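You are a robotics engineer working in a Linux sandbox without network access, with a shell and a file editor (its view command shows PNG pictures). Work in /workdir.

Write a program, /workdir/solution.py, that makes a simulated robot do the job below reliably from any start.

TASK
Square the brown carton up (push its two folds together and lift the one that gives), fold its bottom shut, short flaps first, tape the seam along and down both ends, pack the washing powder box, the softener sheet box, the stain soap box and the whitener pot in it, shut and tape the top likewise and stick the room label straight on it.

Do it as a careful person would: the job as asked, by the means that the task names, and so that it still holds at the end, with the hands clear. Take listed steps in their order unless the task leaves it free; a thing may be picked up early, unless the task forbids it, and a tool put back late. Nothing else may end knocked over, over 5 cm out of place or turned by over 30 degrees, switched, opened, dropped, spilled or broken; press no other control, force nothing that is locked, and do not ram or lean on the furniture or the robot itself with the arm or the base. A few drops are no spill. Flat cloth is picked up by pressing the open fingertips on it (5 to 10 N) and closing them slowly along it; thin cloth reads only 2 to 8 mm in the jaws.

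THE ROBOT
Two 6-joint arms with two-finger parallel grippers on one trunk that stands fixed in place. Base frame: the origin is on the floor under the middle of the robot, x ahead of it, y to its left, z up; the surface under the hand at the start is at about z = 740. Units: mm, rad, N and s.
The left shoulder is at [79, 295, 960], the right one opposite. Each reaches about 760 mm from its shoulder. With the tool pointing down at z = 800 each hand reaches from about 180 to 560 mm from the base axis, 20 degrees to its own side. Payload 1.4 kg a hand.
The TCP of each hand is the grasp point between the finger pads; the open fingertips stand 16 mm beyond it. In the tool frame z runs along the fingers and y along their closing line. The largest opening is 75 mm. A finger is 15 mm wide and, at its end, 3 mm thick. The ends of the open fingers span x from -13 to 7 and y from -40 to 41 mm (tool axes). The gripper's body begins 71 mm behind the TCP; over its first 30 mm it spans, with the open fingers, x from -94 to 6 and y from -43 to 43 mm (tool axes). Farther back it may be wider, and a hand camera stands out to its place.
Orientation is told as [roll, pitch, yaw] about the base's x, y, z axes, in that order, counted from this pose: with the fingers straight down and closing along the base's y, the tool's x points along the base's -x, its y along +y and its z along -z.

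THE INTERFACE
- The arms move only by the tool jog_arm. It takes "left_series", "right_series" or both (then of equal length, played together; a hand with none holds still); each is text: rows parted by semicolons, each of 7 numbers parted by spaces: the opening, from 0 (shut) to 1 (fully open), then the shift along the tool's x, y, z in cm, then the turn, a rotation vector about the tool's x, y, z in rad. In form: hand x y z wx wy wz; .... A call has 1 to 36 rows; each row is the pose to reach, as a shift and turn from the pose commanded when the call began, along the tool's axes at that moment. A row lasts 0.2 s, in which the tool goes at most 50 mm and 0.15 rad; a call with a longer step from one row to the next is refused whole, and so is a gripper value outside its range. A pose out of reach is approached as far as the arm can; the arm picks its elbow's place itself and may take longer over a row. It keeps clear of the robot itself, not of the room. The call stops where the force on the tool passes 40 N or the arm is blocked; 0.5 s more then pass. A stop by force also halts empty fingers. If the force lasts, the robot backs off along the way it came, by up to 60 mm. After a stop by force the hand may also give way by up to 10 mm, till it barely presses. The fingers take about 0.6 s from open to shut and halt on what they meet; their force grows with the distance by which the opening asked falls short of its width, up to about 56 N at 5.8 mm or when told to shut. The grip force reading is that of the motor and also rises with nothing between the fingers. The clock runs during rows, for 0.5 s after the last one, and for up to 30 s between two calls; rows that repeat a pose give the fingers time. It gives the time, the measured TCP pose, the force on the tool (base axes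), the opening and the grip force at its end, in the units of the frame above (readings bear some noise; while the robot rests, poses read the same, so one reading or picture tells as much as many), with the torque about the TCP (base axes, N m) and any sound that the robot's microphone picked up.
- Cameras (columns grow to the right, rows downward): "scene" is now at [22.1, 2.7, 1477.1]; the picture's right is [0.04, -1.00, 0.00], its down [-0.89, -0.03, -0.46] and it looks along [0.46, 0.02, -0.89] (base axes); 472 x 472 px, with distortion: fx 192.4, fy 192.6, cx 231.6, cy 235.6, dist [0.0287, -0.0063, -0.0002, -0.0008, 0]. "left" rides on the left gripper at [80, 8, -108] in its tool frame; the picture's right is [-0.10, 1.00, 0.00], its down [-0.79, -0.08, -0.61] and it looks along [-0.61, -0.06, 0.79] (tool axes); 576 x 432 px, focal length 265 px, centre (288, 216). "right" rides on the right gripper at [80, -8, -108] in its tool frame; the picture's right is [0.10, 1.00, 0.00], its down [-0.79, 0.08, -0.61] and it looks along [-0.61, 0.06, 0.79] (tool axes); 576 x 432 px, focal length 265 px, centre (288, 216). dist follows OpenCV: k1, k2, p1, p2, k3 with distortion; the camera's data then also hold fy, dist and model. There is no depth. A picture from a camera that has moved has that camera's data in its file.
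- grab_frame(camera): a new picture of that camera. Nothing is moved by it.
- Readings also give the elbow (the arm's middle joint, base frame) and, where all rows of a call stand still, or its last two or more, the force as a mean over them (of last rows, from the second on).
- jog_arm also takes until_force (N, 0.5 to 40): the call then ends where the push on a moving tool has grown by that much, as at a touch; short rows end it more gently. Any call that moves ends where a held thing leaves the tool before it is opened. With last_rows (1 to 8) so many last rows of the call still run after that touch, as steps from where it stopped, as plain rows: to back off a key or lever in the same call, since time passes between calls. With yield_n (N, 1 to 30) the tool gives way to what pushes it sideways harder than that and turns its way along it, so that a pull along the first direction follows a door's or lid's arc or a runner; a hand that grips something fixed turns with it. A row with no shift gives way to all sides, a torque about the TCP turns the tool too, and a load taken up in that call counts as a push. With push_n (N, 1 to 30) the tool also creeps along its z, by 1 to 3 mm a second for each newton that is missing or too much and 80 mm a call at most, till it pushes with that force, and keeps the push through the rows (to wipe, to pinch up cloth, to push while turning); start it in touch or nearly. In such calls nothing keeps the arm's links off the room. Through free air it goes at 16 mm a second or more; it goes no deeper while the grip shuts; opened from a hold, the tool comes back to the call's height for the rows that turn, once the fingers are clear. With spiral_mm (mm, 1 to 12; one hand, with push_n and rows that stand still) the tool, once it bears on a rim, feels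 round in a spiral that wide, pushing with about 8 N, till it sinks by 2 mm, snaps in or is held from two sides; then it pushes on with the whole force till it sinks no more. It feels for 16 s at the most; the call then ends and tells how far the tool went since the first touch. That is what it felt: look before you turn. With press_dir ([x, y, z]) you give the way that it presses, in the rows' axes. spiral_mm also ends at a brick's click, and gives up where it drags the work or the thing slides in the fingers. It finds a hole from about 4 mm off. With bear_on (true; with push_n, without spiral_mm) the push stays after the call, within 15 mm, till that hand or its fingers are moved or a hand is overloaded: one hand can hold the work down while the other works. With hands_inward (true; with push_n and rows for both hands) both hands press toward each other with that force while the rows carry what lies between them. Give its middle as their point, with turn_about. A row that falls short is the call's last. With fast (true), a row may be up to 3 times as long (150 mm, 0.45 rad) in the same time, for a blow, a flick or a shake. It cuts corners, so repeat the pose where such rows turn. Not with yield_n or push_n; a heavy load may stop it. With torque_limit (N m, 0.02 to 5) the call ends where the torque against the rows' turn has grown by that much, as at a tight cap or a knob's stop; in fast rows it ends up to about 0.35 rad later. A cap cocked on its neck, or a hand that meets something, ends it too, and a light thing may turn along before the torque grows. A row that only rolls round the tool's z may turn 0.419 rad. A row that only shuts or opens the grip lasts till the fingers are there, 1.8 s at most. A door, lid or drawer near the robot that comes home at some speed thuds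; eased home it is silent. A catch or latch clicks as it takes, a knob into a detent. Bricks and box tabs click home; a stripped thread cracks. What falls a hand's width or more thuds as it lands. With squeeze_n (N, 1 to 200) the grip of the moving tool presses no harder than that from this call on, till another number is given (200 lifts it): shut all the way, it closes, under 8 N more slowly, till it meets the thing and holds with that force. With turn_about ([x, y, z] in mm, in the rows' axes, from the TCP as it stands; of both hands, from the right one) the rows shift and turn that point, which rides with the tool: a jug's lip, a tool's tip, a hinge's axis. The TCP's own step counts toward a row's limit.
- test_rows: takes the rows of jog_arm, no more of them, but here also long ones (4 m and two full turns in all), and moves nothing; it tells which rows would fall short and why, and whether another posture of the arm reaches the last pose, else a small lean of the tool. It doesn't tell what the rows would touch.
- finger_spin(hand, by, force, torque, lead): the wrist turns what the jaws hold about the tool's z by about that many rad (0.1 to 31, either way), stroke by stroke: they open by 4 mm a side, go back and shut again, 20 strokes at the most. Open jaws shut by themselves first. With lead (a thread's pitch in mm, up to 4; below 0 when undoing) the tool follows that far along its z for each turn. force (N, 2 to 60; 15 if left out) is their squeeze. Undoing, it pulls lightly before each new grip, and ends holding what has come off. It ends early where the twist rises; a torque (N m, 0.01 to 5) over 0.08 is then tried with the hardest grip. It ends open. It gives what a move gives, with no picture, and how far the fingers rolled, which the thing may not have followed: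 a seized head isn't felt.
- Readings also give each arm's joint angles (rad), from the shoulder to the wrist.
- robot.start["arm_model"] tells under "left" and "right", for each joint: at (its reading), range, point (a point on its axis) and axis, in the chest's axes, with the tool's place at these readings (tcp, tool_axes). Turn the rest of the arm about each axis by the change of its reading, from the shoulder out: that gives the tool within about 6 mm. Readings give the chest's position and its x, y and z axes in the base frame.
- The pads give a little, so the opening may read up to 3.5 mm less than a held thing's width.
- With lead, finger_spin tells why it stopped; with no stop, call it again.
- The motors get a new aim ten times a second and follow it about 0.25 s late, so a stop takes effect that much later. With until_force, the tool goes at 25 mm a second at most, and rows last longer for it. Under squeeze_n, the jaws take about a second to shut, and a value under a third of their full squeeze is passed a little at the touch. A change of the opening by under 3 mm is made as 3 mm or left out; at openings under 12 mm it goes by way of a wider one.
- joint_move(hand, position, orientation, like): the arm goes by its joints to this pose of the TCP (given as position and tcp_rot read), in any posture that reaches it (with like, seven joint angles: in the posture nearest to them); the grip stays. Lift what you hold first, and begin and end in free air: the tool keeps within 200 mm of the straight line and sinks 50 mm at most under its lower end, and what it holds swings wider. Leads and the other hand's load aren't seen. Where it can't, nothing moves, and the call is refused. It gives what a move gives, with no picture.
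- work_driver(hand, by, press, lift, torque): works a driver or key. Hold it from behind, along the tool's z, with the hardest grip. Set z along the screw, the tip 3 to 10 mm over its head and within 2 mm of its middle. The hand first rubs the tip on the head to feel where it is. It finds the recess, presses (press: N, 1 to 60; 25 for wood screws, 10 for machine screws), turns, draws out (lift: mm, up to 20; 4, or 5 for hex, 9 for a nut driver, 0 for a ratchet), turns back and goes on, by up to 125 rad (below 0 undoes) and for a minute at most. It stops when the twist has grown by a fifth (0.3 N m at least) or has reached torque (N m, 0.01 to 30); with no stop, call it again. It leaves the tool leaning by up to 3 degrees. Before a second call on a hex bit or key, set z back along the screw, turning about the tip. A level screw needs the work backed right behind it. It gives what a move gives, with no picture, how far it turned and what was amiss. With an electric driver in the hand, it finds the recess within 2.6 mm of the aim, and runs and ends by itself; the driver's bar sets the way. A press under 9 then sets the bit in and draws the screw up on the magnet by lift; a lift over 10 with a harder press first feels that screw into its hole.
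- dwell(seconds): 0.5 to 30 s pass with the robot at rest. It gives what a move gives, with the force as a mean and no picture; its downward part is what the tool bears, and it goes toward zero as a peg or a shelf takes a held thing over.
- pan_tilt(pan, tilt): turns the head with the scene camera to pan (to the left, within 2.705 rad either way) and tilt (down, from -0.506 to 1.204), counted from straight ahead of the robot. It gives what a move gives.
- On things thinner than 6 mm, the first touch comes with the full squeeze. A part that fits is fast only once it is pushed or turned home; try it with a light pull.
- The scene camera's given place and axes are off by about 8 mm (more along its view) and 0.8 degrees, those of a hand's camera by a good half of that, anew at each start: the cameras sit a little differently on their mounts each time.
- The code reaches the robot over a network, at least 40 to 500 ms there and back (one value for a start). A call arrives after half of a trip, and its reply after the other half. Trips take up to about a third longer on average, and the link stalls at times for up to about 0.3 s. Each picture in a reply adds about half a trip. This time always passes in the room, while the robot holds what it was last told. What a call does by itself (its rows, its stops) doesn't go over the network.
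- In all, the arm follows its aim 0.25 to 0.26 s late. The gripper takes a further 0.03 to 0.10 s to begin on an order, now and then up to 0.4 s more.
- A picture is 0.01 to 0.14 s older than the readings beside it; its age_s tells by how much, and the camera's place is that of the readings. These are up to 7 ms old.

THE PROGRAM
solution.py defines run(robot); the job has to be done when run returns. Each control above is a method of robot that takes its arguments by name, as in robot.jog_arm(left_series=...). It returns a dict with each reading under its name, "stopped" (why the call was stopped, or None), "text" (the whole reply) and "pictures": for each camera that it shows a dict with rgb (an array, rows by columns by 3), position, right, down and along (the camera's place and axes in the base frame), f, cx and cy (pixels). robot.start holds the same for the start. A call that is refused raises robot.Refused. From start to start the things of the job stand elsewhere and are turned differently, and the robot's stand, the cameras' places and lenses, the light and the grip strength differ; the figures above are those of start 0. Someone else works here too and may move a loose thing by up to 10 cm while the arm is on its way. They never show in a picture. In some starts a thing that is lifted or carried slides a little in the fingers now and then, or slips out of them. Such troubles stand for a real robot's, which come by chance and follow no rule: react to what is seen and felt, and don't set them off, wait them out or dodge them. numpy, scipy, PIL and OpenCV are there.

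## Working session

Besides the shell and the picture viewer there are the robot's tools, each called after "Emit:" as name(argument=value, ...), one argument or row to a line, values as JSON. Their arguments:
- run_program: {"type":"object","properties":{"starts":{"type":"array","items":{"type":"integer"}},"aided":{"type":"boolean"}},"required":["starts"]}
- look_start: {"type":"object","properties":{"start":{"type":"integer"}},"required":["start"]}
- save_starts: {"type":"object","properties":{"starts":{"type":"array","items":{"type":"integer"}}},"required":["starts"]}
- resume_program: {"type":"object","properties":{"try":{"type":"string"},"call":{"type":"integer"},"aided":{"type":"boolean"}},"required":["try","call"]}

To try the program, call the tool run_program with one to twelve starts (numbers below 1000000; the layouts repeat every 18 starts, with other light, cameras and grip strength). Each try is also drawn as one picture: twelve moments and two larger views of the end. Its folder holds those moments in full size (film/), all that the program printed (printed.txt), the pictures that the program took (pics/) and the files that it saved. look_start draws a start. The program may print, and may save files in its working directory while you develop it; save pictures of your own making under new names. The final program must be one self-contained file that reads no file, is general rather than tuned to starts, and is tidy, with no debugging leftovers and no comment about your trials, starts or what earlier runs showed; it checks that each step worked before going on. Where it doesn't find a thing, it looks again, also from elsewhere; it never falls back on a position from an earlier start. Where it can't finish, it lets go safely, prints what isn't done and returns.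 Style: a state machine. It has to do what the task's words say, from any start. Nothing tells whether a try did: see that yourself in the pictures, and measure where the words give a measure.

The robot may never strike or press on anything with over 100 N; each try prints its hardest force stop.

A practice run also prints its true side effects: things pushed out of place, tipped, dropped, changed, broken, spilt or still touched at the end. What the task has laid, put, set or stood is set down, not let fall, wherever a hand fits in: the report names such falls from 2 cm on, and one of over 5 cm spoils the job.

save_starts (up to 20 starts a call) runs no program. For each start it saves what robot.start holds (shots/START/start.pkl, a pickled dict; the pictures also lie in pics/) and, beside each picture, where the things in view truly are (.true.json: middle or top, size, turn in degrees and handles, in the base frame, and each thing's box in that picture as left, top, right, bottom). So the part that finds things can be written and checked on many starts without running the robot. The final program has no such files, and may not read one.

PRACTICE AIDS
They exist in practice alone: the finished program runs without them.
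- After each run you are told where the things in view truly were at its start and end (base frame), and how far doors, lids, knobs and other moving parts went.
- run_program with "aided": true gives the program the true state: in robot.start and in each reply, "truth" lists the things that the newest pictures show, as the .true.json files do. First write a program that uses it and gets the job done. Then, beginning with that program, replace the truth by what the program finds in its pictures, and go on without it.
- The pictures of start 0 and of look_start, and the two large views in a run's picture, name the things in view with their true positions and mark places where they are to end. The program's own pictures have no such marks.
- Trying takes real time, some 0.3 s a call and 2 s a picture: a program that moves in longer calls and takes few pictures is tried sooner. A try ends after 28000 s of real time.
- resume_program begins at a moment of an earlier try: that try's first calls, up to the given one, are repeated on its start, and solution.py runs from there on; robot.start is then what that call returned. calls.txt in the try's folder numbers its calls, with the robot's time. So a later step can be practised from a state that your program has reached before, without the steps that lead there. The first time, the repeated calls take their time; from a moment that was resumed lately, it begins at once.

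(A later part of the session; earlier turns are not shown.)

Emit:
run_program(
  starts=[36,37,38,39,41,43,45,47,48,49,51,52],
  aided=true,
)

```text
start 36: the program ran to its end; ended at 1228 s after 693 calls; force stops 0; side effects: none; picture: runs/133_start36/film.png
truly, at the start (base frame, mm): brown carton middle [308.0, -19.0, 742.0], turned -90.0 degrees; washing powder box middle [401.0, 391.0, 760.0], turned 145.0 degrees; brown carton inside top [266.0, -19.0, 818.0], turned -90.0 degrees; softener sheet box middle [352.0, 321.0, 757.0], turned 145.0 degrees; stain soap box middle [335.0, 222.0, 757.0], turned 145.0 degrees; whitener pot middle [264.0, 271.0, 764.0], turned 145.0 degrees; room label middle [550.0, -365.0, 815.0], turned -108.0 degrees; brown carton left bottom flap middle [226.0, 17.0, 748.0], turned to 0.0 degrees (shut 90.0, open 0.0); brown carton left wall middle [308.0, 16.0, 748.0], turned to 2.0 degrees (shut 90.0, open 0.0); brown carton front bottom flap middle [222.0, -18.0, 742.0], turned to 0.0 degrees (shut 90.0, open 0.0); brown carton back wall middle [307.0, -169.0, 751.0], turned to 178.0 degrees (shut 90.0, open 0.0); brown carton back bottom flap middle [221.0, -168.0, 751.0], turned to 0.0 degrees (shut 90.0, open 0.0); brown carton left top flap middle [391.0, 16.0, 748.0], turned to 0.0 degrees (shut 90.0, open 0.0); brown carton front top flap middle [395.0, -19.0, 742.0], turned to 0.0 degrees (shut 90.0, open 0.0); brown carton back top flap middle [394.0, -169.0, 751.0], turned to 0.0 degrees (shut 90.0, open 0.0); goods tray middle [350.0, 319.0, 746.0], turned 145.0 degrees
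truly, at the end (base frame, mm): brown carton middle [415.0, 73.0, 790.0], turned -21.0 degrees; washing powder box middle [389.0, 39.0, 763.0], turned 158.0 degrees; brown carton inside top [387.0, 2.0, 748.0], turned -21.0 degrees; softener sheet box middle [365.0, -25.0, 759.0], turned 159.0 degrees; stain soap box middle [364.0, -24.0, 785.0], turned -113.0 degrees; whitener pot middle [390.0, 37.0, 799.0], turned -178.0 degrees; room label middle [403.0, 27.0, 840.0], turned -112.0 degrees; red tape gun middle [323.0, -384.0, 769.0], turned -26.0 degrees; goods tray middle [350.0, 325.0, 746.0], turned 145.0 degrees; label feeder middle [575.0, -373.0, 777.0], turned -108.0 degrees
truly, parts that move: brown carton left bottom flap turns from 90 (shut) to 0 (open) degrees: 0 at the start, -18.7 to 154.5 on the way, 89.7 at the end; brown carton left wall turns from 90 (shut) to 0 (open) degrees: 2 at the start, 2 to 135 on the way, 87.4 at the end; brown carton front bottom flap turns from 90 (shut) to 0 (open) degrees: 0 at the start, -14.6 to 90.5 on the way, 90 at the end; brown carton back wall turns from 90 (shut) to 0 (open) degrees: 178 at the start, 45 to 178 on the way, 92.6 at the end; brown carton back bottom flap turns from 90 (shut) to 0 (open) degrees: 0 at the start, -2.2 to 90.4 on the way, 90 at the end; brown carton left top flap turns from 90 (shut) to 0 (open) degrees: 0 at the start, -98.7 to 115.8 on the way, 90 at the end; brown carton front top flap turns from 90 (shut) to 0 (open) degrees: 0 at the start, -1.3 to 90.4 on the way, 90.3 at the end; brown carton back top flap turns from 90 (shut) to 0 (open) degrees: 0 at the start, 0 to 90.4 on the way, 90.2 at the end
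tip_over: the left hand cannot reach [313.  69. 864.]
check_turn: the carton did not turn over
stick_label@653 press_label@672 end@693 clock 1227 real 2037 F(415,73,790) y-21 t90 room l[403,27,840] y-112 t0 [839,840] TODO 0

start 37: the program ran to its end; ended at 1176 s after 665 calls; force stops 0; side effects: none; picture: runs/133_start37/film.png
truly, at the start (base frame, mm): brown carton middle [422.0, -61.0, 742.0], turned -83.0 degrees; washing powder box middle [496.0, 240.0, 760.0], turned -41.0 degrees; brown carton inside top [380.0, -67.0, 818.0], turned -83.0 degrees; softener sheet box middle [551.0, 305.0, 757.0], turned -41.0 degrees; stain soap box middle [577.0, 402.0, 757.0], turned -41.0 degrees; whitener pot middle [643.0, 346.0, 764.0], turned -41.0 degrees; room label middle [680.0, -435.0, 815.0], turned -94.0 degrees; brown carton left bottom flap middle [336.0, -37.0, 748.0], turned to 0.0 degrees (shut 90.0, open 0.0); brown carton front bottom flap middle [337.0, -72.0, 742.0], turned to 0.0 degrees (shut 90.0, open 0.0); brown carton left wall middle [418.0, -27.0, 748.0], turned to 2.0 degrees (shut 90.0, open 0.0); brown carton back bottom flap middle [355.0, -221.0, 751.0], turned to 0.0 degrees (shut 90.0, open 0.0); brown carton back wall middle [441.0, -210.0, 751.0], turned to 178.0 degrees (shut 90.0, open 0.0); brown carton left top flap middle [499.0, -16.0, 748.0], turned to 0.0 degrees (shut 90.0, open 0.0); brown carton front top flap middle [508.0, -50.0, 742.0], turned to 0.0 degrees (shut 90.0, open 0.0); brown carton back top flap middle [527.0, -199.0, 751.0], turned to 0.0 degrees (shut 90.0, open 0.0); goods tray middle [553.0, 307.0, 746.0], turned -41.0 degrees
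truly, at the end (base frame, mm): brown carton middle [421.0, 67.0, 790.0], turned -20.0 degrees; washing powder box middle [393.0, 36.0, 762.0], turned -19.0 degrees; brown carton inside top [394.0, -5.0, 748.0], turned -20.0 degrees; softener sheet box middle [368.0, -31.0, 759.0], turned -20.0 degrees; stain soap box middle [373.0, -31.0, 785.0], turned -109.0 degrees; whitener pot middle [401.0, 30.0, 798.0], turned -64.0 degrees; room label middle [401.0, 24.0, 840.0], turned -111.0 degrees; red tape gun middle [455.0, -472.0, 769.0], turned 4.0 degrees
truly, parts that move: brown carton left bottom flap turns from 90 (shut) to 0 (open) degrees: 0 at the start, -19 to 148.7 on the way, 89.7 at the end; brown carton front bottom flap turns from 90 (shut) to 0 (open) degrees: 0 at the start, -17 to 90.4 on the way, 90 at the end; brown carton left wall turns from 90 (shut) to 0 (open) degrees: 2 at the start, 2 to 135 on the way, 89.5 at the end; brown carton back bottom flap turns from 90 (shut) to 0 (open) degrees: 0 at the start, -1.8 to 90.3 on the way, 90 at the end; brown carton back wall turns from 90 (shut) to 0 (open) degrees: 178 at the start, 45 to 178 on the way, 90.5 at the end; brown carton left top flap turns from 90 (shut) to 0 (open) degrees: 0 at the start, -100.6 to 116.1 on the way, 90 at the end; brown carton front top flap turns from 90 (shut) to 0 (open) degrees: 0 at the start, -2.4 to 90.3 on the way, 90.3 at the end; brown carton back top flap turns from 90 (shut) to 0 (open) degrees: 0 at the start, 0 to 90.3 on the way, 90.2 at the end
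stick_label@624 press_label@644 end@665 clock 1175 real 1957 F(421,67,790) y-20 t90 room l[401,24,840] y-111 t0 [839,840] TODO 0

start 38: the program ran to its end; ended at 1226 s after 679 calls; force stops 0; side effects: none; picture: runs/133_start38/film.png
truly, at the start (base frame, mm): brown carton middle [336.0, -58.0, 742.0], turned -65.0 degrees; washing powder box middle [423.0, 281.0, 760.0], turned 121.0 degrees; brown carton inside top [298.0, -75.0, 818.0], turned -65.0 degrees; softener sheet box middle [350.0, 237.0, 757.0], turned 121.0 degrees; stain soap box middle [294.0, 154.0, 757.0], turned 121.0 degrees; whitener pot middle [250.0, 227.0, 764.0], turned 121.0 degrees; room label middle [631.0, -426.0, 815.0], turned -95.0 degrees; brown carton front bottom flap middle [258.0, -94.0, 742.0], turned to 0.0 degrees (shut 90.0, open 0.0); brown carton back bottom flap middle [321.0, -230.0, 751.0], turned to 0.0 degrees (shut 90.0, open 0.0); brown carton left bottom flap middle [247.0, -60.0, 748.0], turned to 0.0 degrees (shut 90.0, open 0.0); brown carton back wall middle [399.0, -194.0, 751.0], turned to 178.0 degrees (shut 90.0, open 0.0); brown carton left wall middle [321.0, -26.0, 748.0], turned to 2.0 degrees (shut 90.0, open 0.0); goods tray middle [347.0, 236.0, 746.0], turned 121.0 degrees; brown carton front top flap middle [414.0, -22.0, 742.0], turned to 0.0 degrees (shut 90.0, open 0.0); brown carton left top flap middle [396.0, 9.0, 748.0], turned to 0.0 degrees (shut 90.0, open 0.0); brown carton back top flap middle [477.0, -158.0, 751.0], turned to 0.0 degrees (shut 90.0, open 0.0)
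truly, at the end (base frame, mm): brown carton middle [402.0, 73.0, 790.0], turned -22.0 degrees; washing powder box middle [375.0, 39.0, 763.0], turned 158.0 degrees; brown carton inside top [372.0, 2.0, 748.0], turned -22.0 degrees; softener sheet box middle [349.0, -25.0, 759.0], turned 162.0 degrees; stain soap box middle [354.0, -28.0, 785.0], turned 75.0 degrees; whitener pot middle [380.0, 36.0, 799.0], turned 154.0 degrees; room label middle [383.0, 27.0, 840.0], turned -112.0 degrees; red tape gun middle [367.0, -468.0, 769.0], turned 14.0 degrees; goods tray middle [344.0, 253.0, 746.0], turned 115.0 degrees
truly, parts that move: brown carton front bottom flap turns from 90 (shut) to 0 (open) degrees: 0 at the start, -15.3 to 90.4 on the way, 90 at the end; brown carton back bottom flap turns from 90 (shut) to 0 (open) degrees: 0 at the start, -0.5 to 90.4 on the way, 90 at the end; brown carton left bottom flap turns from 90 (shut) to 0 (open) degrees: 0 at the start, -18.9 to 153.5 on the way, 89.7 at the end; brown carton back wall turns from 90 (shut) to 0 (open) degrees: 178 at the start, 45 to 178 on the way, 92.6 at the end; brown carton left wall turns from 90 (shut) to 0 (open) degrees: 2 at the start, 2 to 135 on the way, 87.4 at the end; brown carton front top flap turns from 90 (shut) to 0 (open) degrees: 0 at the start, -1.4 to 90.4 on the way, 90.3 at the end; brown carton left top flap turns from 90 (shut) to 0 (open) degrees: 0 at the start, -97.5 to 115.8 on the way, 90 at the end; brown carton back top flap turns from 90 (shut) to 0 (open) degrees: 0 at the start, -0.4 to 90.4 on the way, 90.2 at the end
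stick_label@638 press_label@658 end@679 clock 1226 real 2077 F(402,73,790) y-22 t90 room l[383,27,840] y-112 t0 [839,840] TODO 0

start 39: the program ran to its end; ended at 1644 s after 869 calls; force stops 0; side effects: none; picture: runs/133_start39/film.png
truly, at the start (base frame, mm): brown carton middle [377.0, -31.0, 742.0], turned -86.0 degrees; washing powder box middle [410.0, 239.0, 760.0], turned 102.0 degrees; brown carton inside top [335.0, -33.0, 818.0], turned -86.0 degrees; softener sheet box middle [327.0, 221.0, 757.0], turned 102.0 degrees; stain soap box middle [247.0, 159.0, 757.0], turned 102.0 degrees; whitener pot middle [229.0, 243.0, 764.0], turned 102.0 degrees; room label middle [620.0, -360.0, 815.0], turned -88.0 degrees; brown carton back bottom flap middle [300.0, -186.0, 751.0], turned to 0.0 degrees (shut 90.0, open 0.0); brown carton front bottom flap middle [291.0, -36.0, 742.0], turned to 0.0 degrees (shut 90.0, open 0.0); brown carton back wall middle [386.0, -180.0, 751.0], turned to 178.0 degrees (shut 90.0, open 0.0); brown carton left bottom flap middle [293.0, -1.0, 748.0], turned to 0.0 degrees (shut 90.0, open 0.0); brown carton left wall middle [375.0, 4.0, 748.0], turned to 2.0 degrees (shut 90.0, open 0.0); goods tray middle [324.0, 220.0, 746.0], turned 102.0 degrees; brown carton back top flap middle [473.0, -175.0, 751.0], turned to 0.0 degrees (shut 90.0, open 0.0); brown carton front top flap middle [463.0, -25.0, 742.0], turned to 0.0 degrees (shut 90.0, open 0.0); brown carton left top flap middle [457.0, 9.0, 748.0], turned to 0.0 degrees (shut 90.0, open 0.0)
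truly, at the end (base frame, mm): brown carton middle [416.0, 76.0, 790.0], turned -20.0 degrees; washing powder box middle [389.0, 42.0, 763.0], turned 159.0 degrees; brown carton inside top [390.0, 4.0, 748.0], turned -20.0 degrees; softener sheet box middle [364.0, -22.0, 759.0], turned 159.0 degrees; stain soap box middle [375.0, -25.0, 785.0], turned 79.0 degrees; whitener pot middle [396.0, 38.0, 799.0], turned 117.0 degrees; room label middle [403.0, 33.0, 840.0], turned -111.0 degrees; red tape gun middle [391.0, -365.0, 769.0], turned -12.0 degrees; goods tray middle [317.0, 247.0, 746.0], turned 99.0 degrees
truly, parts that move: brown carton back bottom flap turns from 90 (shut) to 0 (open) degrees: 0 at the start, -3.4 to 90.4 on the way, 90 at the end; brown carton front bottom flap turns from 90 (shut) to 0 (open) degrees: 0 at the start, -13.6 to 90.5 on the way, 90 at the end; brown carton back wall turns from 90 (shut) to 0 (open) degrees: 178 at the start, 45 to 178 on the way, 92.3 at the end; brown carton left bottom flap turns from 90 (shut) to 0 (open) degrees: 0 at the start, -18.6 to 158.6 on the way, 89.7 at the end; brown carton left wall turns from 90 (shut) to 0 (open) degrees: 2 at the start, 2 to 135 on the way, 87.7 at the end; brown carton back top flap turns from 90 (shut) to 0 (open) degrees: 0 at the start, 0 to 90.3 on the way, 90.2 at the end; brown carton front top flap turns from 90 (shut) to 0 (open) degrees: 0 at the start, -3.2 to 90.4 on the way, 90.3 at the end; brown carton left top flap turns from 90 (shut) to 0 (open) degrees: 0 at the start, -100.2 to 115.8 on the way, 90 at the end
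calibrate: joint_move was refused: it found no way there; nothing moved
calibrate: joint_move was refused: it found no way there; nothing moved
calibrate: joint_move was refused: it found no way there; nothing moved
calibrate: joint_move was refused: it found no way there; nothing moved
calibrate: joint_move was refused: it found no way there; nothing moved
open_carton: a finger did not get down to the table
open_carton: a finger did not get down to the table
open_carton: a finger did not get down to the table
open_carton: a finger did not get down to the table
stick_label@823 press_label@843 end@864 clock 1644 real 2504 F(416,76,790) y-20 t90 room l[403,33,840] y-111 t0 [839,840] TODO 0

start 41: the program ran to its end; ended at 1260 s after 703 calls; force stops 0; side effects: none; picture: runs/133_start41/film.png
truly, at the start (base frame, mm): brown carton middle [438.0, 42.0, 742.0], turned -90.0 degrees; washing powder box middle [526.0, 293.0, 760.0], turned -87.0 degrees; brown carton inside top [396.0, 42.0, 818.0], turned -90.0 degrees; softener sheet box middle [611.0, 298.0, 757.0], turned -87.0 degrees; stain soap box middle [699.0, 347.0, 757.0], turned -87.0 degrees; whitener pot middle [704.0, 261.0, 764.0], turned -87.0 degrees; room label middle [691.0, -411.0, 815.0], turned -71.0 degrees; brown carton back bottom flap middle [350.0, -107.0, 751.0], turned to 0.0 degrees (shut 90.0, open 0.0); brown carton back wall middle [437.0, -108.0, 751.0], turned to 178.0 degrees (shut 90.0, open 0.0); brown carton front bottom flap middle [352.0, 43.0, 742.0], turned to 0.0 degrees (shut 90.0, open 0.0); brown carton left bottom flap middle [356.0, 78.0, 748.0], turned to 0.0 degrees (shut 90.0, open 0.0); brown carton back top flap middle [523.0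, -109.0, 751.0], turned to 0.0 degrees (shut 90.0, open 0.0); brown carton left wall middle [438.0, 77.0, 748.0], turned to 2.0 degrees (shut 90.0, open 0.0); brown carton front top flap middle [524.0, 41.0, 742.0], turned to 0.0 degrees (shut 90.0, open 0.0); brown carton left top flap middle [521.0, 76.0, 748.0], turned to 0.0 degrees (shut 90.0, open 0.0); red tape gun middle [457.0, -425.0, 769.0], turned 21.0 degrees
truly, at the end (base frame, mm): brown carton middle [433.0, 63.0, 790.0], turned -20.0 degrees; washing powder box middle [412.0, 27.0, 763.0], turned -21.0 degrees; brown carton inside top [407.0, -9.0, 748.0], turned -20.0 degrees; softener sheet box middle [389.0, -37.0, 760.0], turned -20.0 degrees; stain soap box middle [376.0, -32.0, 786.0], turned -115.0 degrees; whitener pot middle [405.0, 26.0, 799.0], turned -124.0 degrees; room label middle [420.0, 21.0, 840.0], turned -110.0 degrees; red tape gun middle [456.0, -424.0, 769.0], turned 20.0 degrees
truly, parts that move: brown carton back bottom flap turns from 90 (shut) to 0 (open) degrees: 0 at the start, 0 to 90.4 on the way, 90 at the end; brown carton back wall turns from 90 (shut) to 0 (open) degrees: 178 at the start, 45 to 178 on the way, 91.6 at the end; brown carton front bottom flap turns from 90 (shut) to 0 (open) degrees: 0 at the start, -12.7 to 90.5 on the way, 90 at the end; brown carton left bottom flap turns from 90 (shut) to 0 (open) degrees: 0 at the start, -19 to 155.4 on the way, 89.7 at the end; brown carton back top flap turns from 90 (shut) to 0 (open) degrees: 0 at the start, 0 to 90.3 on the way, 90.2 at the end; brown carton left wall turns from 90 (shut) to 0 (open) degrees: 2 at the start, 2 to 135 on the way, 88.4 at the end; brown carton front top flap turns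 from 90 (shut) to 0 (open) degrees: 0 at the start, -2.2 to 90.4 on the way, 90.3 at the end; brown carton left top flap turns from 90 (shut) to 0 (open) degrees: 0 at the start, -98.3 to 100.2 on the way, 90 at the end
pick_good: the softener sheet box is not in the hand
pick_good: the whitener pot is not where it was
pick_good: the whitener pot is not where it was
stick_label@662 press_label@682 end@703 clock 1260 real 2078 F(433,63,790) y-20 t90 room l[420,21,840] y-110 t0 [839,840] TODO 0

start 43: the program ran to its end; ended at 1248 s after 690 calls; force stops 0; side effects: none; picture: runs/133_start43/film.png
truly, at the start (base frame, mm): brown carton middle [410.0, -59.0, 742.0], turned -76.0 degrees; washing powder box middle [344.0, 316.0, 760.0], turned -125.0 degrees; brown carton inside top [369.0, -69.0, 818.0], turned -76.0 degrees; softener sheet box middle [413.0, 267.0, 757.0], turned -125.0 degrees; stain soap box middle [512.0, 249.0, 757.0], turned -125.0 degrees; whitener pot middle [463.0, 179.0, 764.0], turned -125.0 degrees; room label middle [641.0, -505.0, 815.0], turned -79.0 degrees; brown carton front bottom flap middle [326.0, -79.0, 742.0], turned to 0.0 degrees (shut 90.0, open 0.0); brown carton left bottom flap middle [322.0, -44.0, 748.0], turned to 0.0 degrees (shut 90.0, open 0.0); brown carton back bottom flap middle [362.0, -225.0, 751.0], turned to 0.0 degrees (shut 90.0, open 0.0); brown carton left wall middle [402.0, -25.0, 748.0], turned to 2.0 degrees (shut 90.0, open 0.0); brown carton back wall middle [446.0, -204.0, 751.0], turned to 178.0 degrees (shut 90.0, open 0.0); brown carton left top flap middle [482.0, -5.0, 748.0], turned to 0.0 degrees (shut 90.0, open 0.0); brown carton front top flap middle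 [494.0, -38.0, 742.0], turned to 0.0 degrees (shut 90.0, open 0.0); brown carton back top flap middle [530.0, -184.0, 751.0], turned to 0.0 degrees (shut 90.0, open 0.0); red tape gun middle [415.0, -407.0, 769.0], turned -6.0 degrees
truly, at the end (base frame, mm): brown carton middle [404.0, 34.0, 790.0], turned -15.0 degrees; washing powder box middle [381.0, -15.0, 773.0], turned 156.0 degrees; brown carton inside top [384.0, -40.0, 748.0], turned -15.0 degrees; softener sheet box middle [365.0, -59.0, 759.0], turned 159.0 degrees; stain soap box middle [369.0, -64.0, 785.0], turned -106.0 degrees; whitener pot middle [391.0, -13.0, 819.0], turned -115.0 degrees; room label middle [393.0, -15.0, 843.0], turned -106.0 degrees; red tape gun middle [412.0, -409.0, 769.0], turned -5.0 degrees; goods tray middle [416.0, 271.0, 746.0], turned -124.0 degrees; brown carton back wall middle [364.0, -115.0, 790.0], turned to 90.4 degrees (shut 90.0, open 0.0)
truly, parts that move: brown carton front bottom flap turns from 90 (shut) to 0 (open) degrees: 0 at the start, -13.6 to 90.4 on the way, 90 at the end; brown carton left bottom flap turns from 90 (shut) to 0 (open) degrees: 0 at the start, -18.5 to 149.9 on the way, 89.6 at the end; brown carton back bottom flap turns from 90 (shut) to 0 (open) degrees: 0 at the start, -4.2 to 90.4 on the way, 90 at the end; brown carton left wall turns from 90 (shut) to 0 (open) degrees: 2 at the start, 2 to 135 on the way, 89.6 at the end; brown carton back wall turns from 90 (shut) to 0 (open) degrees: 178 at the start, 45 to 178 on the way, 90.4 at the end; brown carton left top flap turns from 90 (shut) to 0 (open) degrees: 0 at the start, -101.2 to 115.9 on the way, 89.6 at the end; brown carton front top flap turns from 90 (shut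) to 0 (open) degrees: 0 at the start, -0.9 to 87.8 on the way, 86.8 at the end; brown carton back top flap turns from 90 (shut) to 0 (open) degrees: 0 at the start, 0 to 90.4 on the way, 88.8 at the end
pick_good: the stain soap box is not in the hand
stick_label@649 press_label@668 end@690 clock 1248 real 2072 mid(384,-40,790) y-15 t90 room l[393,-15,843] y-106 t3 [840,845] TODO 0

start 45: the program ran to its end; ended at 1431 s after 702 calls; force stops 0; side effects: none; picture: runs/133_start45/film.png
truly, at the start (base frame, mm): brown carton middle [299.0, 5.0, 742.0], turned -90.0 degrees; washing powder box middle [227.0, 293.0, 760.0], turned -71.0 degrees; brown carton inside top [257.0, 5.0, 818.0], turned -90.0 degrees; softener sheet box middle [307.0, 320.0, 757.0], turned -71.0 degrees; stain soap box middle [379.0, 390.0, 757.0], turned -71.0 degrees; whitener pot middle [407.0, 309.0, 764.0], turned -71.0 degrees; room label middle [519.0, -370.0, 815.0], turned -90.0 degrees; brown carton left wall middle [299.0, 40.0, 748.0], turned to 2.0 degrees (shut 90.0, open 0.0); brown carton left bottom flap middle [217.0, 40.0, 748.0], turned to 0.0 degrees (shut 90.0, open 0.0); brown carton front bottom flap middle [213.0, 5.0, 742.0], turned to 0.0 degrees (shut 90.0, open 0.0); goods tray middle [310.0, 321.0, 746.0], turned -71.0 degrees; brown carton back wall middle [299.0, -145.0, 751.0], turned to 178.0 degrees (shut 90.0, open 0.0); brown carton left top flap middle [382.0, 40.0, 748.0], turned to 0.0 degrees (shut 90.0, open 0.0); brown carton front top flap middle [386.0, 5.0, 742.0], turned to 0.0 degrees (shut 90.0, open 0.0); brown carton back bottom flap middle [213.0, -145.0, 751.0], turned to 0.0 degrees (shut 90.0, open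 0.0); brown carton back top flap middle [386.0, -145.0, 751.0], turned to 0.0 degrees (shut 90.0, open 0.0)
truly, at the end (base frame, mm): brown carton middle [427.0, 60.0, 790.0], turned -24.0 degrees; washing powder box middle [401.0, 27.0, 763.0], turned -26.0 degrees; brown carton inside top [395.0, -10.0, 748.0], turned -24.0 degrees; softener sheet box middle [372.0, -40.0, 759.0], turned -23.0 degrees; stain soap box middle [374.0, -35.0, 785.0], turned -113.0 degrees; whitener pot middle [400.0, 24.0, 799.0], turned -77.0 degrees; room label middle [411.0, 17.0, 840.0], turned -115.0 degrees; red tape gun middle [334.0, -389.0, 769.0], turned -8.0 degrees; goods tray middle [310.0, 321.0, 746.0], turned -71.0 degrees; label feeder middle [545.0, -370.0, 777.0], turned -90.0 degrees
truly, parts that move: brown carton left wall turns from 90 (shut) to 0 (open) degrees: 2 at the start, 2 to 135 on the way, 87.5 at the end; brown carton left bottom flap turns from 90 (shut) to 0 (open) degrees: 0 at the start, -18.6 to 149.9 on the way, 89.7 at the end; brown carton front bottom flap turns from 90 (shut) to 0 (open) degrees: 0 at the start, -15.3 to 90.4 on the way, 90 at the end; brown carton back wall turns from 90 (shut) to 0 (open) degrees: 178 at the start, 45 to 178 on the way, 92.5 at the end; brown carton left top flap turns from 90 (shut) to 0 (open) degrees: 0 at the start, -99 to 116 on the way, 90 at the end; brown carton front top flap turns from 90 (shut) to 0 (open) degrees: 0 at the start, -2.2 to 90.4 on the way, 90.3 at the end; brown carton back bottom flap turns from 90 (shut) to 0 (open) degrees: 0 at the start, -2.4 to 90.4 on the way, 90 at the end; brown carton back top flap turns from 90 (shut) to 0 (open) degrees: 0 at the start, 0 to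 90.4 on the way, 90.2 at the end
pick_good: the washing powder box is not in the hand
stick_label@662 press_label@681 end@702 clock 1430 real 2319 F(427,60,790) y-24 t90 room l[411,17,840] y-115 t0 [839,840] TODO 0

start 47: the program ran to its end; ended at 1227 s after 676 calls; force stops 1, the hardest at 40 N; side effects: none; picture: runs/133_start47/film.png
truly, at the start (base frame, mm): brown carton middle [417.0, 17.0, 742.0], turned -82.0 degrees; washing powder box middle [493.0, 278.0, 760.0], turned 6.0 degrees; brown carton inside top [376.0, 11.0, 818.0], turned -82.0 degrees; softener sheet box middle [485.0, 363.0, 757.0], turned 6.0 degrees; stain soap box middle [433.0, 449.0, 757.0], turned 6.0 degrees; whitener pot middle [518.0, 457.0, 764.0], turned 6.0 degrees; room label middle [632.0, -403.0, 815.0], turned -91.0 degrees; brown carton front bottom flap middle [332.0, 4.0, 742.0], turned to 0.0 degrees (shut 90.0, open 0.0); brown carton left bottom flap middle [331.0, 40.0, 748.0], turned to 0.0 degrees (shut 90.0, open 0.0); brown carton back bottom flap middle [354.0, -144.0, 751.0], turned to 0.0 degrees (shut 90.0, open 0.0); brown carton left wall middle [412.0, 52.0, 748.0], turned to 2.0 degrees (shut 90.0, open 0.0); brown carton back wall middle [439.0, -131.0, 751.0], turned to 178.0 degrees (shut 90.0, open 0.0); brown carton left top flap middle [494.0, 64.0, 748.0], turned to 0.0 degrees (shut 90.0, open 0.0); brown carton front top flap middle [503.0, 29.0, 742.0], turned to 0.0 degrees (shut 90.0, open 0.0); brown carton back top flap middle [525.0, -119.0, 751.0], turned to 0.0 degrees (shut 90.0, open 0.0); goods tray middle [484.0, 366.0, 746.0], turned 6.0 degrees
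truly, at the end (base frame, mm): brown carton middle [424.0, 60.0, 790.0], turned -16.0 degrees; washing powder box middle [410.0, 22.0, 763.0], turned -17.0 degrees; brown carton inside top [403.0, -14.0, 748.0], turned -16.0 degrees; softener sheet box middle [385.0, -46.0, 759.0], turned -13.0 degrees; stain soap box middle [394.0, -45.0, 784.0], turned 76.0 degrees; whitener pot middle [400.0, 24.0, 799.0], turned 7.0 degrees; room label middle [417.0, 13.0, 840.0], turned -106.0 degrees; red tape gun middle [414.0, -402.0, 769.0], turned 23.0 degrees; goods tray middle [484.0, 366.0, 746.0], turned 6.0 degrees
truly, parts that move: brown carton front bottom flap turns from 90 (shut) to 0 (open) degrees: 0 at the start, -14.1 to 90.5 on the way, 90 at the end; brown carton left bottom flap turns from 90 (shut) to 0 (open) degrees: 0 at the start, -18.7 to 155.1 on the way, 89.7 at the end; brown carton back bottom flap turns from 90 (shut) to 0 (open) degrees: 0 at the start, -0.9 to 90.4 on the way, 90 at the end; brown carton left wall turns from 90 (shut) to 0 (open) degrees: 2 at the start, 2 to 135 on the way, 88 at the end; brown carton back wall turns from 90 (shut) to 0 (open) degrees: 178 at the start, 45 to 178 on the way, 92 at the end; brown carton left top flap turns from 90 (shut) to 0 (open) degrees: 0 at the start, -100.9 to 100.2 on the way, 90 at the end; brown carton front top flap turns from 90 (shut) to 0 (open) degrees: 0 at the start, -1.5 to 90.4 on the way, 90.3 at the end; brown carton back top flap turns from 90 (shut) to 0 (open) degrees: 0 at the start, 0 to 90.4 on the way, 90.2 at the end
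stick_label: the arm was stopped: stopped in row 2 (left hand): the force on the tool passed its limit at 40 N (the readings are from after the stop); the commanded pose is now the measured one
back_off@647 press_label@654 end@676 clock 1226 real 2064 F(424,60,790) y-16 t90 room l[417,13,840] y-106 t0 [839,840] TODO 0

start 48: the program ran to its end; ended at 1377 s after 691 calls; force stops 0; side effects: none; picture: runs/133_start48/film.png
truly, at the start (base frame, mm): brown carton middle [335.0, 14.0, 742.0], turned -97.0 degrees; washing powder box middle [558.0, 283.0, 760.0], turned 77.0 degrees; brown carton inside top [293.0, 19.0, 818.0], turned -97.0 degrees; softener sheet box middle [475.0, 302.0, 757.0], turned 77.0 degrees; stain soap box middle [377.0, 280.0, 757.0], turned 77.0 degrees; whitener pot middle [396.0, 364.0, 764.0], turned 77.0 degrees; room label middle [576.0, -403.0, 815.0], turned -82.0 degrees; brown carton back bottom flap middle [230.0, -124.0, 751.0], turned to 0.0 degrees (shut 90.0, open 0.0); brown carton back wall middle [316.0, -135.0, 751.0], turned to 178.0 degrees (shut 90.0, open 0.0); brown carton front bottom flap middle [249.0, 24.0, 742.0], turned to 0.0 degrees (shut 90.0, open 0.0); brown carton left bottom flap middle [257.0, 59.0, 748.0], turned to 0.0 degrees (shut 90.0, open 0.0); brown carton left wall middle [339.0, 48.0, 748.0], turned to 2.0 degrees (shut 90.0, open 0.0); brown carton back top flap middle [402.0, -146.0, 751.0], turned to 0.0 degrees (shut 90.0, open 0.0); brown carton front top flap middle [420.0, 3.0, 742.0], turned to 0.0 degrees (shut 90.0, open 0.0); brown carton left top flap middle [421.0, 38.0, 748.0], turned to 0.0 degrees (shut 90.0, open 0.0); goods tray middle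 [473.0, 302.0, 746.0], turned 77.0 degrees
truly, at the end (base frame, mm): brown carton middle [419.0, 41.0, 790.0], turned -17.0 degrees; washing powder box middle [400.0, 5.0, 763.0], turned 161.0 degrees; softener sheet box middle [379.0, -60.0, 760.0], turned 162.0 degrees; stain soap box middle [380.0, -52.0, 786.0], turned 69.0 degrees; whitener pot middle [400.0, 5.0, 799.0], turned 77.0 degrees; room label middle [409.0, -3.0, 840.0], turned -107.0 degrees; red tape gun middle [345.0, -368.0, 769.0], turned -4.0 degrees; goods tray middle [473.0, 302.0, 746.0], turned 77.0 degrees; label feeder middle [602.0, -399.0, 777.0], turned -82.0 degrees; brown carton back wall middle [374.0, -106.0, 790.0], turned to 90.3 degrees (shut 90.0, open 0.0)
truly, parts that move: brown carton back bottom flap turns from 90 (shut) to 0 (open) degrees: 0 at the start, -1.2 to 90.5 on the way, 90 at the end; brown carton back wall turns from 90 (shut) to 0 (open) degrees: 178 at the start, 45 to 178 on the way, 90.3 at the end; brown carton front bottom flap turns from 90 (shut) to 0 (open) degrees: 0 at the start, -11.2 to 90.5 on the way, 90 at the end; brown carton left bottom flap turns from 90 (shut) to 0 (open) degrees: 0 at the start, -18.7 to 153.1 on the way, 89.7 at the end; brown carton left wall turns from 90 (shut) to 0 (open) degrees: 2 at the start, 2 to 135 on the way, 89.7 at the end; brown carton back top flap turns from 90 (shut) to 0 (open) degrees: 0 at the start, 0 to 90.5 on the way, 90.2 at the end; brown carton front top flap turns from 90 (shut) to 0 (open) degrees: 0 at the start, -6 to 90.4 on the way, 90.3 at the end; brown carton left top flap turns from 90 (shut) to 0 (open) degrees: 0 at the start, -98.4 to 116.2 on the way, 90 at the end
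pick_good: the stain soap box is not in the hand
stick_label@650 press_label@669 end@691 clock 1376 real 2290 mid(396,-32,790) y-17 t90 room l[409,-3,840] y-107 t0 [839,840] TODO 0

start 49: the program ran to its end; ended at 1320 s after 682 calls; force stops 0; side effects: none; picture: runs/133_start49/film.png
truly, at the start (base frame, mm): brown carton middle [390.0, -6.0, 742.0], turned -92.0 degrees; washing powder box middle [384.0, 212.0, 760.0], turned -20.0 degrees; brown carton inside top [348.0, -5.0, 818.0], turned -92.0 degrees; softener sheet box middle [413.0, 292.0, 757.0], turned -20.0 degrees; stain soap box middle [404.0, 392.0, 757.0], turned -20.0 degrees; whitener pot middle [485.0, 363.0, 764.0], turned -20.0 degrees; room label middle [628.0, -446.0, 815.0], turned -79.0 degrees; brown carton back bottom flap middle [299.0, -153.0, 751.0], turned to 0.0 degrees (shut 90.0, open 0.0); brown carton front bottom flap middle [304.0, -3.0, 742.0], turned to 0.0 degrees (shut 90.0, open 0.0); brown carton left bottom flap middle [309.0, 32.0, 748.0], turned to 0.0 degrees (shut 90.0, open 0.0); brown carton back wall middle [385.0, -156.0, 751.0], turned to 178.0 degrees (shut 90.0, open 0.0); brown carton left wall middle [392.0, 29.0, 748.0], turned to 2.0 degrees (shut 90.0, open 0.0); brown carton back top flap middle [471.0, -159.0, 751.0], turned to 0.0 degrees (shut 90.0, open 0.0); brown carton front top flap middle [477.0, -9.0, 742.0], turned to 0.0 degrees (shut 90.0, open 0.0); brown carton left top flap middle [474.0, 26.0, 748.0], turned to 0.0 degrees (shut 90.0, open 0.0); goods tray middle [414.0, 295.0, 746.0], turned -20.0 degrees
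truly, at the end (base frame, mm): brown carton middle [420.0, 65.0, 790.0], turned -15.0 degrees; washing powder box middle [403.0, 29.0, 763.0], turned -16.0 degrees; brown carton inside top [400.0, -9.0, 748.0], turned -15.0 degrees; softener sheet box middle [390.0, -36.0, 760.0], turned -18.0 degrees; stain soap box middle [387.0, -39.0, 786.0], turned -106.0 degrees; whitener pot middle [406.0, 25.0, 799.0], turned -15.0 degrees; room label middle [415.0, 20.0, 840.0], turned -105.0 degrees; red tape gun middle [399.0, -400.0, 769.0], turned 9.0 degrees; goods tray middle [414.0, 295.0, 746.0], turned -20.0 degrees
truly, parts that move: brown carton back bottom flap turns from 90 (shut) to 0 (open) degrees: 0 at the start, -2.9 to 90.4 on the way, 90 at the end; brown carton front bottom flap turns from 90 (shut) to 0 (open) degrees: 0 at the start, -14 to 90.4 on the way, 90 at the end; brown carton left bottom flap turns from 90 (shut) to 0 (open) degrees: 0 at the start, -18.7 to 152.5 on the way, 89.7 at the end; brown carton back wall turns from 90 (shut) to 0 (open) degrees: 178 at the start, 45 to 178 on the way, 92 at the end; brown carton left wall turns from 90 (shut) to 0 (open) degrees: 2 at the start, 2 to 135 on the way, 88 at the end; brown carton back top flap turns from 90 (shut) to 0 (open) degrees: 0 at the start, 0 to 90.4 on the way, 90.2 at the end; brown carton front top flap turns from 90 (shut) to 0 (open) degrees: 0 at the start, -2.9 to 90.4 on the way, 90.3 at the end; brown carton left top flap turns from 90 (shut) to 0 (open) degrees: 0 at the start, -100.3 to 116.2 on the way, 90 at the end
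pick_good: the whitener pot is not in the hand
stick_label@641 press_label@661 end@682 clock 1319 real 2178 F(420,65,790) y-15 t90 room l[415,20,840] y-105 t0 [839,840] TODO 0

start 51: the program ran to its end; ended at 1213 s after 670 calls; force stops 0; side effects: none; picture: runs/133_start51/film.png
truly, at the start (base frame, mm): brown carton middle [435.0, -13.0, 742.0], turned -88.0 degrees; washing powder box middle [415.0, 300.0, 760.0], turned -87.0 degrees; brown carton inside top [393.0, -14.0, 818.0], turned -88.0 degrees; softener sheet box middle [500.0, 305.0, 757.0], turned -87.0 degrees; stain soap box middle [588.0, 353.0, 757.0], turned -87.0 degrees; whitener pot middle [593.0, 267.0, 764.0], turned -87.0 degrees; room label middle [624.0, -381.0, 815.0], turned -94.0 degrees; brown carton back bottom flap middle [355.0, -166.0, 751.0], turned to 0.0 degrees (shut 90.0, open 0.0); brown carton front bottom flap middle [349.0, -16.0, 742.0], turned to 0.0 degrees (shut 90.0, open 0.0); brown carton left bottom flap middle [352.0, 19.0, 748.0], turned to 0.0 degrees (shut 90.0, open 0.0); brown carton back wall middle [441.0, -162.0, 751.0], turned to 178.0 degrees (shut 90.0, open 0.0); brown carton left wall middle [434.0, 22.0, 748.0], turned to 2.0 degrees (shut 90.0, open 0.0); brown carton back top flap middle [528.0, -159.0, 751.0], turned to 0.0 degrees (shut 90.0, open 0.0); brown carton front top flap middle [522.0, -9.0, 742.0], turned to 0.0 degrees (shut 90.0, open 0.0); brown carton left top flap middle [516.0, 26.0, 748.0], turned to 0.0 degrees (shut 90.0, open 0.0); red tape gun middle [393.0, -385.0, 769.0], turned 8.0 degrees
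truly, at the end (base frame, mm): brown carton middle [422.0, 72.0, 790.0], turned -23.0 degrees; washing powder box middle [397.0, 38.0, 763.0], turned -21.0 degrees; brown carton inside top [392.0, 1.0, 748.0], turned -23.0 degrees; softener sheet box middle [370.0, -26.0, 759.0], turned -24.0 degrees; stain soap box middle [370.0, -24.0, 785.0], turned -115.0 degrees; whitener pot middle [397.0, 35.0, 799.0], turned -87.0 degrees; room label middle [412.0, 28.0, 840.0], turned -114.0 degrees; red tape gun middle [391.0, -386.0, 769.0], turned 8.0 degrees; goods tray middle [503.0, 305.0, 746.0], turned -87.0 degrees
truly, parts that move: brown carton back bottom flap turns from 90 (shut) to 0 (open) degrees: 0 at the start, -1.9 to 90.4 on the way, 90 at the end; brown carton front bottom flap turns from 90 (shut) to 0 (open) degrees: 0 at the start, -13.8 to 90.4 on the way, 90 at the end; brown carton left bottom flap turns from 90 (shut) to 0 (open) degrees: 0 at the start, -19.1 to 151.6 on the way, 89.7 at the end; brown carton back wall turns from 90 (shut) to 0 (open) degrees: 178 at the start, 45 to 178 on the way, 92.6 at the end; brown carton left wall turns from 90 (shut) to 0 (open) degrees: 2 at the start, 2 to 135 on the way, 87.4 at the end; brown carton back top flap turns from 90 (shut) to 0 (open) degrees: 0 at the start, 0 to 90.3 on the way, 90.2 at the end; brown carton front top flap turns from 90 (shut) to 0 (open) degrees: 0 at the start, -1.4 to 90.4 on the way, 90.3 at the end; brown carton left top flap turns from 90 (shut) to 0 (open) degrees: 0 at the start, -101.9 to 116 on the way, 90 at the end
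stick_label@630 press_label@649 end@670 clock 1213 real 2063 F(422,72,790) y-23 t90 room l[412,28,840] y-114 t0 [839,840] TODO 0

start 52: the program ran to its end; ended at 1181 s after 666 calls; force stops 0; side effects: none; picture: runs/133_start52/film.png
truly, at the start (base frame, mm): brown carton middle [456.0, -47.0, 742.0], turned -105.0 degrees; washing powder box middle [554.0, 195.0, 760.0], turned 40.0 degrees; brown carton inside top [415.0, -36.0, 818.0], turned -105.0 degrees; softener sheet box middle [499.0, 261.0, 757.0], turned 40.0 degrees; stain soap box middle [408.0, 303.0, 757.0], turned 40.0 degrees; whitener pot middle [474.0, 358.0, 764.0], turned 40.0 degrees; room label middle [721.0, -442.0, 815.0], turned -113.0 degrees; brown carton back bottom flap middle [333.0, -169.0, 751.0], turned to 0.0 degrees (shut 90.0, open 0.0); goods tray middle [497.0, 263.0, 746.0], turned 40.0 degrees; brown carton front bottom flap middle [373.0, -25.0, 742.0], turned to 0.0 degrees (shut 90.0, open 0.0); brown carton left bottom flap middle [385.0, 8.0, 748.0], turned to 0.0 degrees (shut 90.0, open 0.0); brown carton back wall middle [417.0, -192.0, 751.0], turned to 178.0 degrees (shut 90.0, open 0.0); brown carton left wall middle [465.0, -13.0, 748.0], turned to 2.0 degrees (shut 90.0, open 0.0); brown carton back top flap middle [500.0, -214.0, 751.0], turned to 0.0 degrees (shut 90.0, open 0.0); brown carton front top flap middle [539.0, -70.0, 742.0], turned to 0.0 degrees (shut 90.0, open 0.0); brown carton left top flap middle [545.0, -35.0, 748.0], turned to 0.0 degrees (shut 90.0, open 0.0)
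truly, at the end (base frame, mm): brown carton middle [408.0, 44.0, 790.0], turned -19.0 degrees; washing powder box middle [379.0, 13.0, 762.0], turned -20.0 degrees; softener sheet box middle [369.0, -40.0, 759.0], turned -19.0 degrees; stain soap box middle [373.0, -54.0, 784.0], turned 71.0 degrees; whitener pot middle [378.0, 11.0, 798.0], turned 43.0 degrees; room label middle [395.0, 1.0, 840.0], turned -110.0 degrees; red tape gun middle [470.0, -423.0, 769.0], turned 11.0 degrees; goods tray middle [495.0, 290.0, 746.0], turned 40.0 degrees; brown carton back wall middle [363.0, -103.0, 790.0], turned to 92.4 degrees (shut 90.0, open 0.0)
truly, parts that move: brown carton back bottom flap turns from 90 (shut) to 0 (open) degrees: 0 at the start, -0.4 to 90.4 on the way, 90 at the end; brown carton front bottom flap turns from 90 (shut) to 0 (open) degrees: 0 at the start, -14.1 to 90.5 on the way, 90 at the end; brown carton left bottom flap turns from 90 (shut) to 0 (open) degrees: 0 at the start, -18 to 155.5 on the way, 89.7 at the end; brown carton back wall turns from 90 (shut) to 0 (open) degrees: 178 at the start, 45 to 178 on the way, 92.4 at the end; brown carton left wall turns from 90 (shut) to 0 (open) degrees: 2 at the start, 2 to 135 on the way, 87.6 at the end; brown carton back top flap turns from 90 (shut) to 0 (open) degrees: 0 at the start, 0 to 90.4 on the way, 90.3 at the end; brown carton front top flap turns from 90 (shut) to 0 (open) degrees: 0 at the start, -1.3 to 90.4 on the way, 90.3 at the end; brown carton left top flap turns from 90 (shut) to 0 (open) degrees: 0 at the start, -99.2 to 100.2 on the way, 90 at the end
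stick_label@625 press_label@644 end@666 clock 1180 real 1991 mid(385,-29,790) y-19 t90 room l[395,1,840] y-110 t0 [839,840] TODO 0
```

```bash
cd /workdir; cat runs/133_start43/marks.txt; echo; awk '/^== .* pick_good/{f=1} /^== .* hold_far_flap/{f=0} f' runs/133_start43/log.txt | cut -c1-230 | sed 's/ Bf=[0-9]*//g; s/[a-z]Bf=[0-9]* //g' | head -75
```

```text
get_ready@0 survey@5 calibrate@8 survey@34 place_flat@37 calibrate@53 survey@86 slide_gun_aside@89 survey@104 place_flat@107 open_carton@115 take_tube@139 stand_up@144 square_up@146 fold_short_flaps@156 fold_long_flaps@203 take_gun@217 tape_far_end@229 tape_seam@251 tape_near_end@280 lay_gun_down@303 after_taping@309 tip_over@309 check_turn@330 turn_upright@331 bend_near_flap_out@338 pick_good@356 stow_good@367 check_good@377 pick_good@380 stow_good@388 check_good@397 pick_good@400 back_off@406 check_good@410 pick_good@413 stow_good@424 check_good@433 pick_good@436 stow_good@443 check_good@453 hold_far_flap@456 fold_short_top_flaps@466 fold_right_top_flap@508 fold_left_top_flap@526 take_gun@540 tape_far_end@550 tape_seam@569 tape_near_end@599 lay_gun_down@617 after_taping@623 return_gun@623 take_label@635 stick_label@649 press_label@668
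== 356 pick_good clock 671
  # 359 ['taken']
   fit see_good:2008 [334.8 323.9  56.9] 10 / 12 F(433,51,790) y-17 t90 
   good wash [334.8 323.9  56.9] ([343.0, 320.0, 760.0], -124.0)
   fit see_good:2008 [406.8 279.4  57.1] 10 / 11 F(433,51,790) y-17 t90 
   good soft [406.8 279.4  57.1] ([413.0, 273.0, 757.0], -124.0)
   fit see_good:2008 [506.5 266.6 -35.4] 8 / 8 F(433,51,790) y-17 t90 
   good stai [506.5 266.6 -35.4] ([513.0, 257.0, 757.0], -124.0)
   fit see_good:2008 [463.7 182.7  -0. ] 22 / 24 F(433,51,790) y-17 t90 
   good whit [463.7 182.7  -0. ] ([470.0, 174.0, 764.0], -122.0)
360 pick_good:2058 l[324,309,851] e[-1,-1,1] r0 w75 F5 F(433,51,790) L(304,10,790) y-17 t90 ltf=-57 lw=89 rBf=90
  # 361 ['taken']
   fit see_good:2008 [325.6 331.3  57.1] 46 / 59 F(433,51,790) L(304,10,790) y-17 t90 ltf=-57 lw=89 rBf=90
   good wash [325.6 331.3  57.1] ([343.0, 320.0, 760.0], -124.0)
362 pick_good:2065 l[324,338,794] e[-7,-1,-1] r1 w75 F4 F(433,51,790) L(304,10,790) y-17 t90 ltf=-57 lw=89 rBf=90
363 pick_good:2066 l[328,339,784] e[-3,-1,-1] r1 w75 F4 F(433,51,790) L(304,10,790) y-17 t90 ltf=-57 lw=89 rBf=90
364 pick_good:2066 l[327,339,759] e[-6,-1,-2] r1 w75 F3 F(433,51,790) L(304,10,790) y-17 t90 ltf=-57 lw=89 rBf=90
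365 pick_good:2066 l[332,340,759] e[-3,0,-2] r0 w75 F7 F(433,51,790) L(304,10,790) y-17 t90 ltf=-57 lw=89 rBf=90
366 pick_good:2067 l[331,340,760] e[-4,0,-1] r1 w51 F5 F(433,51,790) L(304,10,790) y-17 t90 ltf=-57 lw=89 rBf=90
367 pick_good:2075 l[334,340,831] e[-2,0,0] r1 w51 F5 F(433,51,790) L(304,10,790) y-17 t90 ltf=-57 lw=89 rBf=90
== 367 stow_good clock 695
368 stow_good:2098 l[388,9,1012] e[-1,1,1] r0 w51 F9 mid(411,-22,790) y-17 t90 ltf=-57 lw=89
369 stow_good:2100 l[407,5,867] e[-4,2,-3] r1 w51 F12 mid(411,-22,790) y-17 t90 ltf=-57 lw=89
370 stow_good:2101 l[412,16,839] e[-3,2,1] r1 w51 F3 mid(411,-22,790) y-17 t90 lw=89
371 stow_good:2101 l[419,21,816] e[0,1,4] r0 w51 F2 mid(411,-22,790) y-17 t90 lw=89 rBf=90
372 stow_good:2101 l[419,22,811] e[0,1,1] r0 w51 F2 mid(411,-22,790) y-17 t90 lw=89 rBf=90
373 stow_good:2102 l[417,23,791] e[-1,2,3] r0 w51 F1 mid(411,-22,790) y-17 t90 lw=89 rBf=90
374 stow_good:2102 l[417,22,775] e[0,1,1] r0 w51 F2 mid(411,-22,790) y-17 t90 lw=89 rBf=90
375 stow_good:2102 l[417,22,768] e[-1,2,1] r1 w51 F6 mid(411,-22,790) y-17 t90 lw=89 rBf=90
376 stow_good:2106 l[414,23,765] e[-3,1,-3] r1 w61 F9 mid(411,-22,790) y-17 t90 lw=89 rBf=90
377 stow_good:2107 l[389,7,1012] e[0,-1,1] r0 w61 F2 mid(411,-21,790) y-17 t90 ltf=-57 lw=89
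== 377 check_good clock 714
378 look_into:1987 l[321,15,1022] e[1,-1,-1] r0 w75 F5 mid(411,-21,790) y-17 t90 ltf=-57 lw=89
  # 379 ['taken']
  # 380 ['taken']
   fit see_carto:1339 [ 1.   2.   0.1  0.  -0.2] 71 / 140 mid(411,-21,790) y-17 t90 ltf=-57 lw=89
   seen [412.7 -10.4 792. ] yaw -16.1 corner 90.0 [-68,0,0,0] 
== 380 pick_good clock 715
381 pick_good:2058 l[395,265,843] e[-3,1,-1] r1 w75 F7 F(433,52,790) L(304,12,790) y-17 t90 ltf=-57 lw=89 rBf=90
  # 382 ['taken']
   fit see_good:2008 [398.3 285.9  57.1] 46 / 55 F(433,52,790) L(304,12,790) y-17 t90 ltf=-57 lw=89 rBf=90
   good soft [398.3 285.9  57.1] ([413.0, 273.0, 757.0], -124.0)
383 pick_good:2065 l[397,293,789] e[-6,-1,0] r1 w72 F4 F(433,52,790) L(304,12,790) y-17 t90 ltf=-57 lw=89 rBf=90
384 pick_good:2066 l[401,293,780] e[-2,-1,1] r0 w72 F3 F(433,52,790) L(304,12,790) y-17 t90 ltf=-57 lw=89 rBf=90
385 pick_good:2066 l[400,293,754] e[-4,-1,1] r1 w72 F5 F(433,52,790) L(304,12,790) y-17 t90 ltf=-57 lw=89 rBf=90
386 pick_good:2066 l[404,293,754] e[-2,-2,1] r0 w72 F6 F(433,52,790) L(304,12,790) y-17 t90 ltf=-57 lw=89 rBf=90
387 pick_good:2067 l[403,294,754] e[-3,-1,0] r1 w49 F7 F(433,52,790) L(304,12,790) y-17 t90 ltf=-57 lw=89 rBf=90
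388 pick_good:2075 l[405,293,823] e[-1,-1,-1] r1 w49 F4 F(433,52,790) L(304,12,790) y-17 t90 ltf=-57 lw=89 rBf=90
== 388 stow_good clock 730
389 stow_good:2098 l[381,-17,1000] e[-1,-1,-4] r1 w49 F5 mid(403,-42,790) y-12 t90 ltf=-57 lw=89
390 stow_good:2100 l[401,-20,861] e[-2,2,-1] r0 w49 F10 mid(403,-42,790) y-12 t90 ltf=-57 lw=89
391 stow_good:2101 l[398,-32,833] e[-3,1,1] r0 w49 F9 mid(403,-42,790) y-12 t90 lw=89 rBf=90
392 stow_good:2101 l[397,-41,805] e[-4,1,0] r1 w49 F4 mid(403,-42,790) y-12 t90 lw=89 rBf=90
393 stow_good:2102 l[401,-44,794] e[0,-2,10] r0 w49 F8 mid(403,-42,790) y-12 t90 lw=89 rBf=89
394 stow_good:2102 l[402,-47,791] e[2,-6,21] r1 w49 F11 mid(403,-42,790) y-12 t90 lw=89 rBf=89
395 stow_good:2102 l[394,-44,761] e[-4,-6,0] r1 w49 F5 mid(405,-37,790) y-11 t90 lw=89 rBf=89
396 stow_good:2106 l[394,-45,762] e[0,-1,1] r0 w59 F3 mid(406,-33,790) y-11 t90 lw=89 rBf=89
397 stow_good:2107 l[384,-15,1004] e[2,1,1] r1 w59 F3 mid(406,-33,790) y-11 t90 ltf=-57 lw=89
== 397 check_good clock 747
398 look_into:1987 l[321,19,1022] e[0,1,0] r0 w75 F10 mid(406,-33,790) y-11 t90 ltf=-57 lw=89
  # 399 ['taken']
  # 400 ['taken']
   fit see_carto:1339 [-4.7 -9.8  6.9  0.   2. ] 58 / 118 mid(406,-33,790) y-11 t90 ltf=-57 lw=89
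   seen [408.1 -20.2 792. ] yaw -9.2 corner 90.0 [-66,0,0,0] wash[401,-7,773]y159t90 soft[389,-53,760]y162t0 stai[513,257,757]y-124t0 whit[470,174,764]y-122t0
== 400 pick_good clock 749
401 pick_good:2058 l[489,280,846] e[0,1,2] r0 w75 F3 mid(406,-34,790) y-11 t90 lw=89 rBf=89
  # 402 ['taken']
   fit see_good:2008 [499.5 274.9 -32.6] 34 / 46 F(421,42,790) R(516,-56,790) y-11 t90 ltf=-57 lw=89 rBf=89
   good stai [499.5 274.9 -32.6] ([513.0, 257.0, 757.0], -124.0)
403 pick_good:2065 l[498,272,788] e[-5,0,-1] r1 w69 F9 F(421,42,790) R(516,-56,790) y-11 t90 lw=89 rBf=89
404 pick_good:2066 l[504,272,782] e[0,0,3] r0 w69 F2 F(421,42,790) R(516,-56,790) y-11 t90 lw=89 rBf=89
405 pick_good:2066 l[501,272,754] e[-2,0,2] r1 w69 F2 F(421,42,790) R(516,-56,790) y-11 t90 lw=89 rBf=89
406 pick_good:2067 l[502,271,751] e[-2,-1,-1] r0 w0 F2 F(421,42,790) R(516,-56,790) y-11 t90 lw=89 rBf=89
== 406 back_off clock 763
407 draw_back:2317 l[501,272,749] e[-1,1,-2] r1 w75 F8 r[226,-480,979] e[0,-2,-2] r0 w75 F8 F(421,42,790) R(516,-56,790) y-11 t90 lw=89 rBf=89
```

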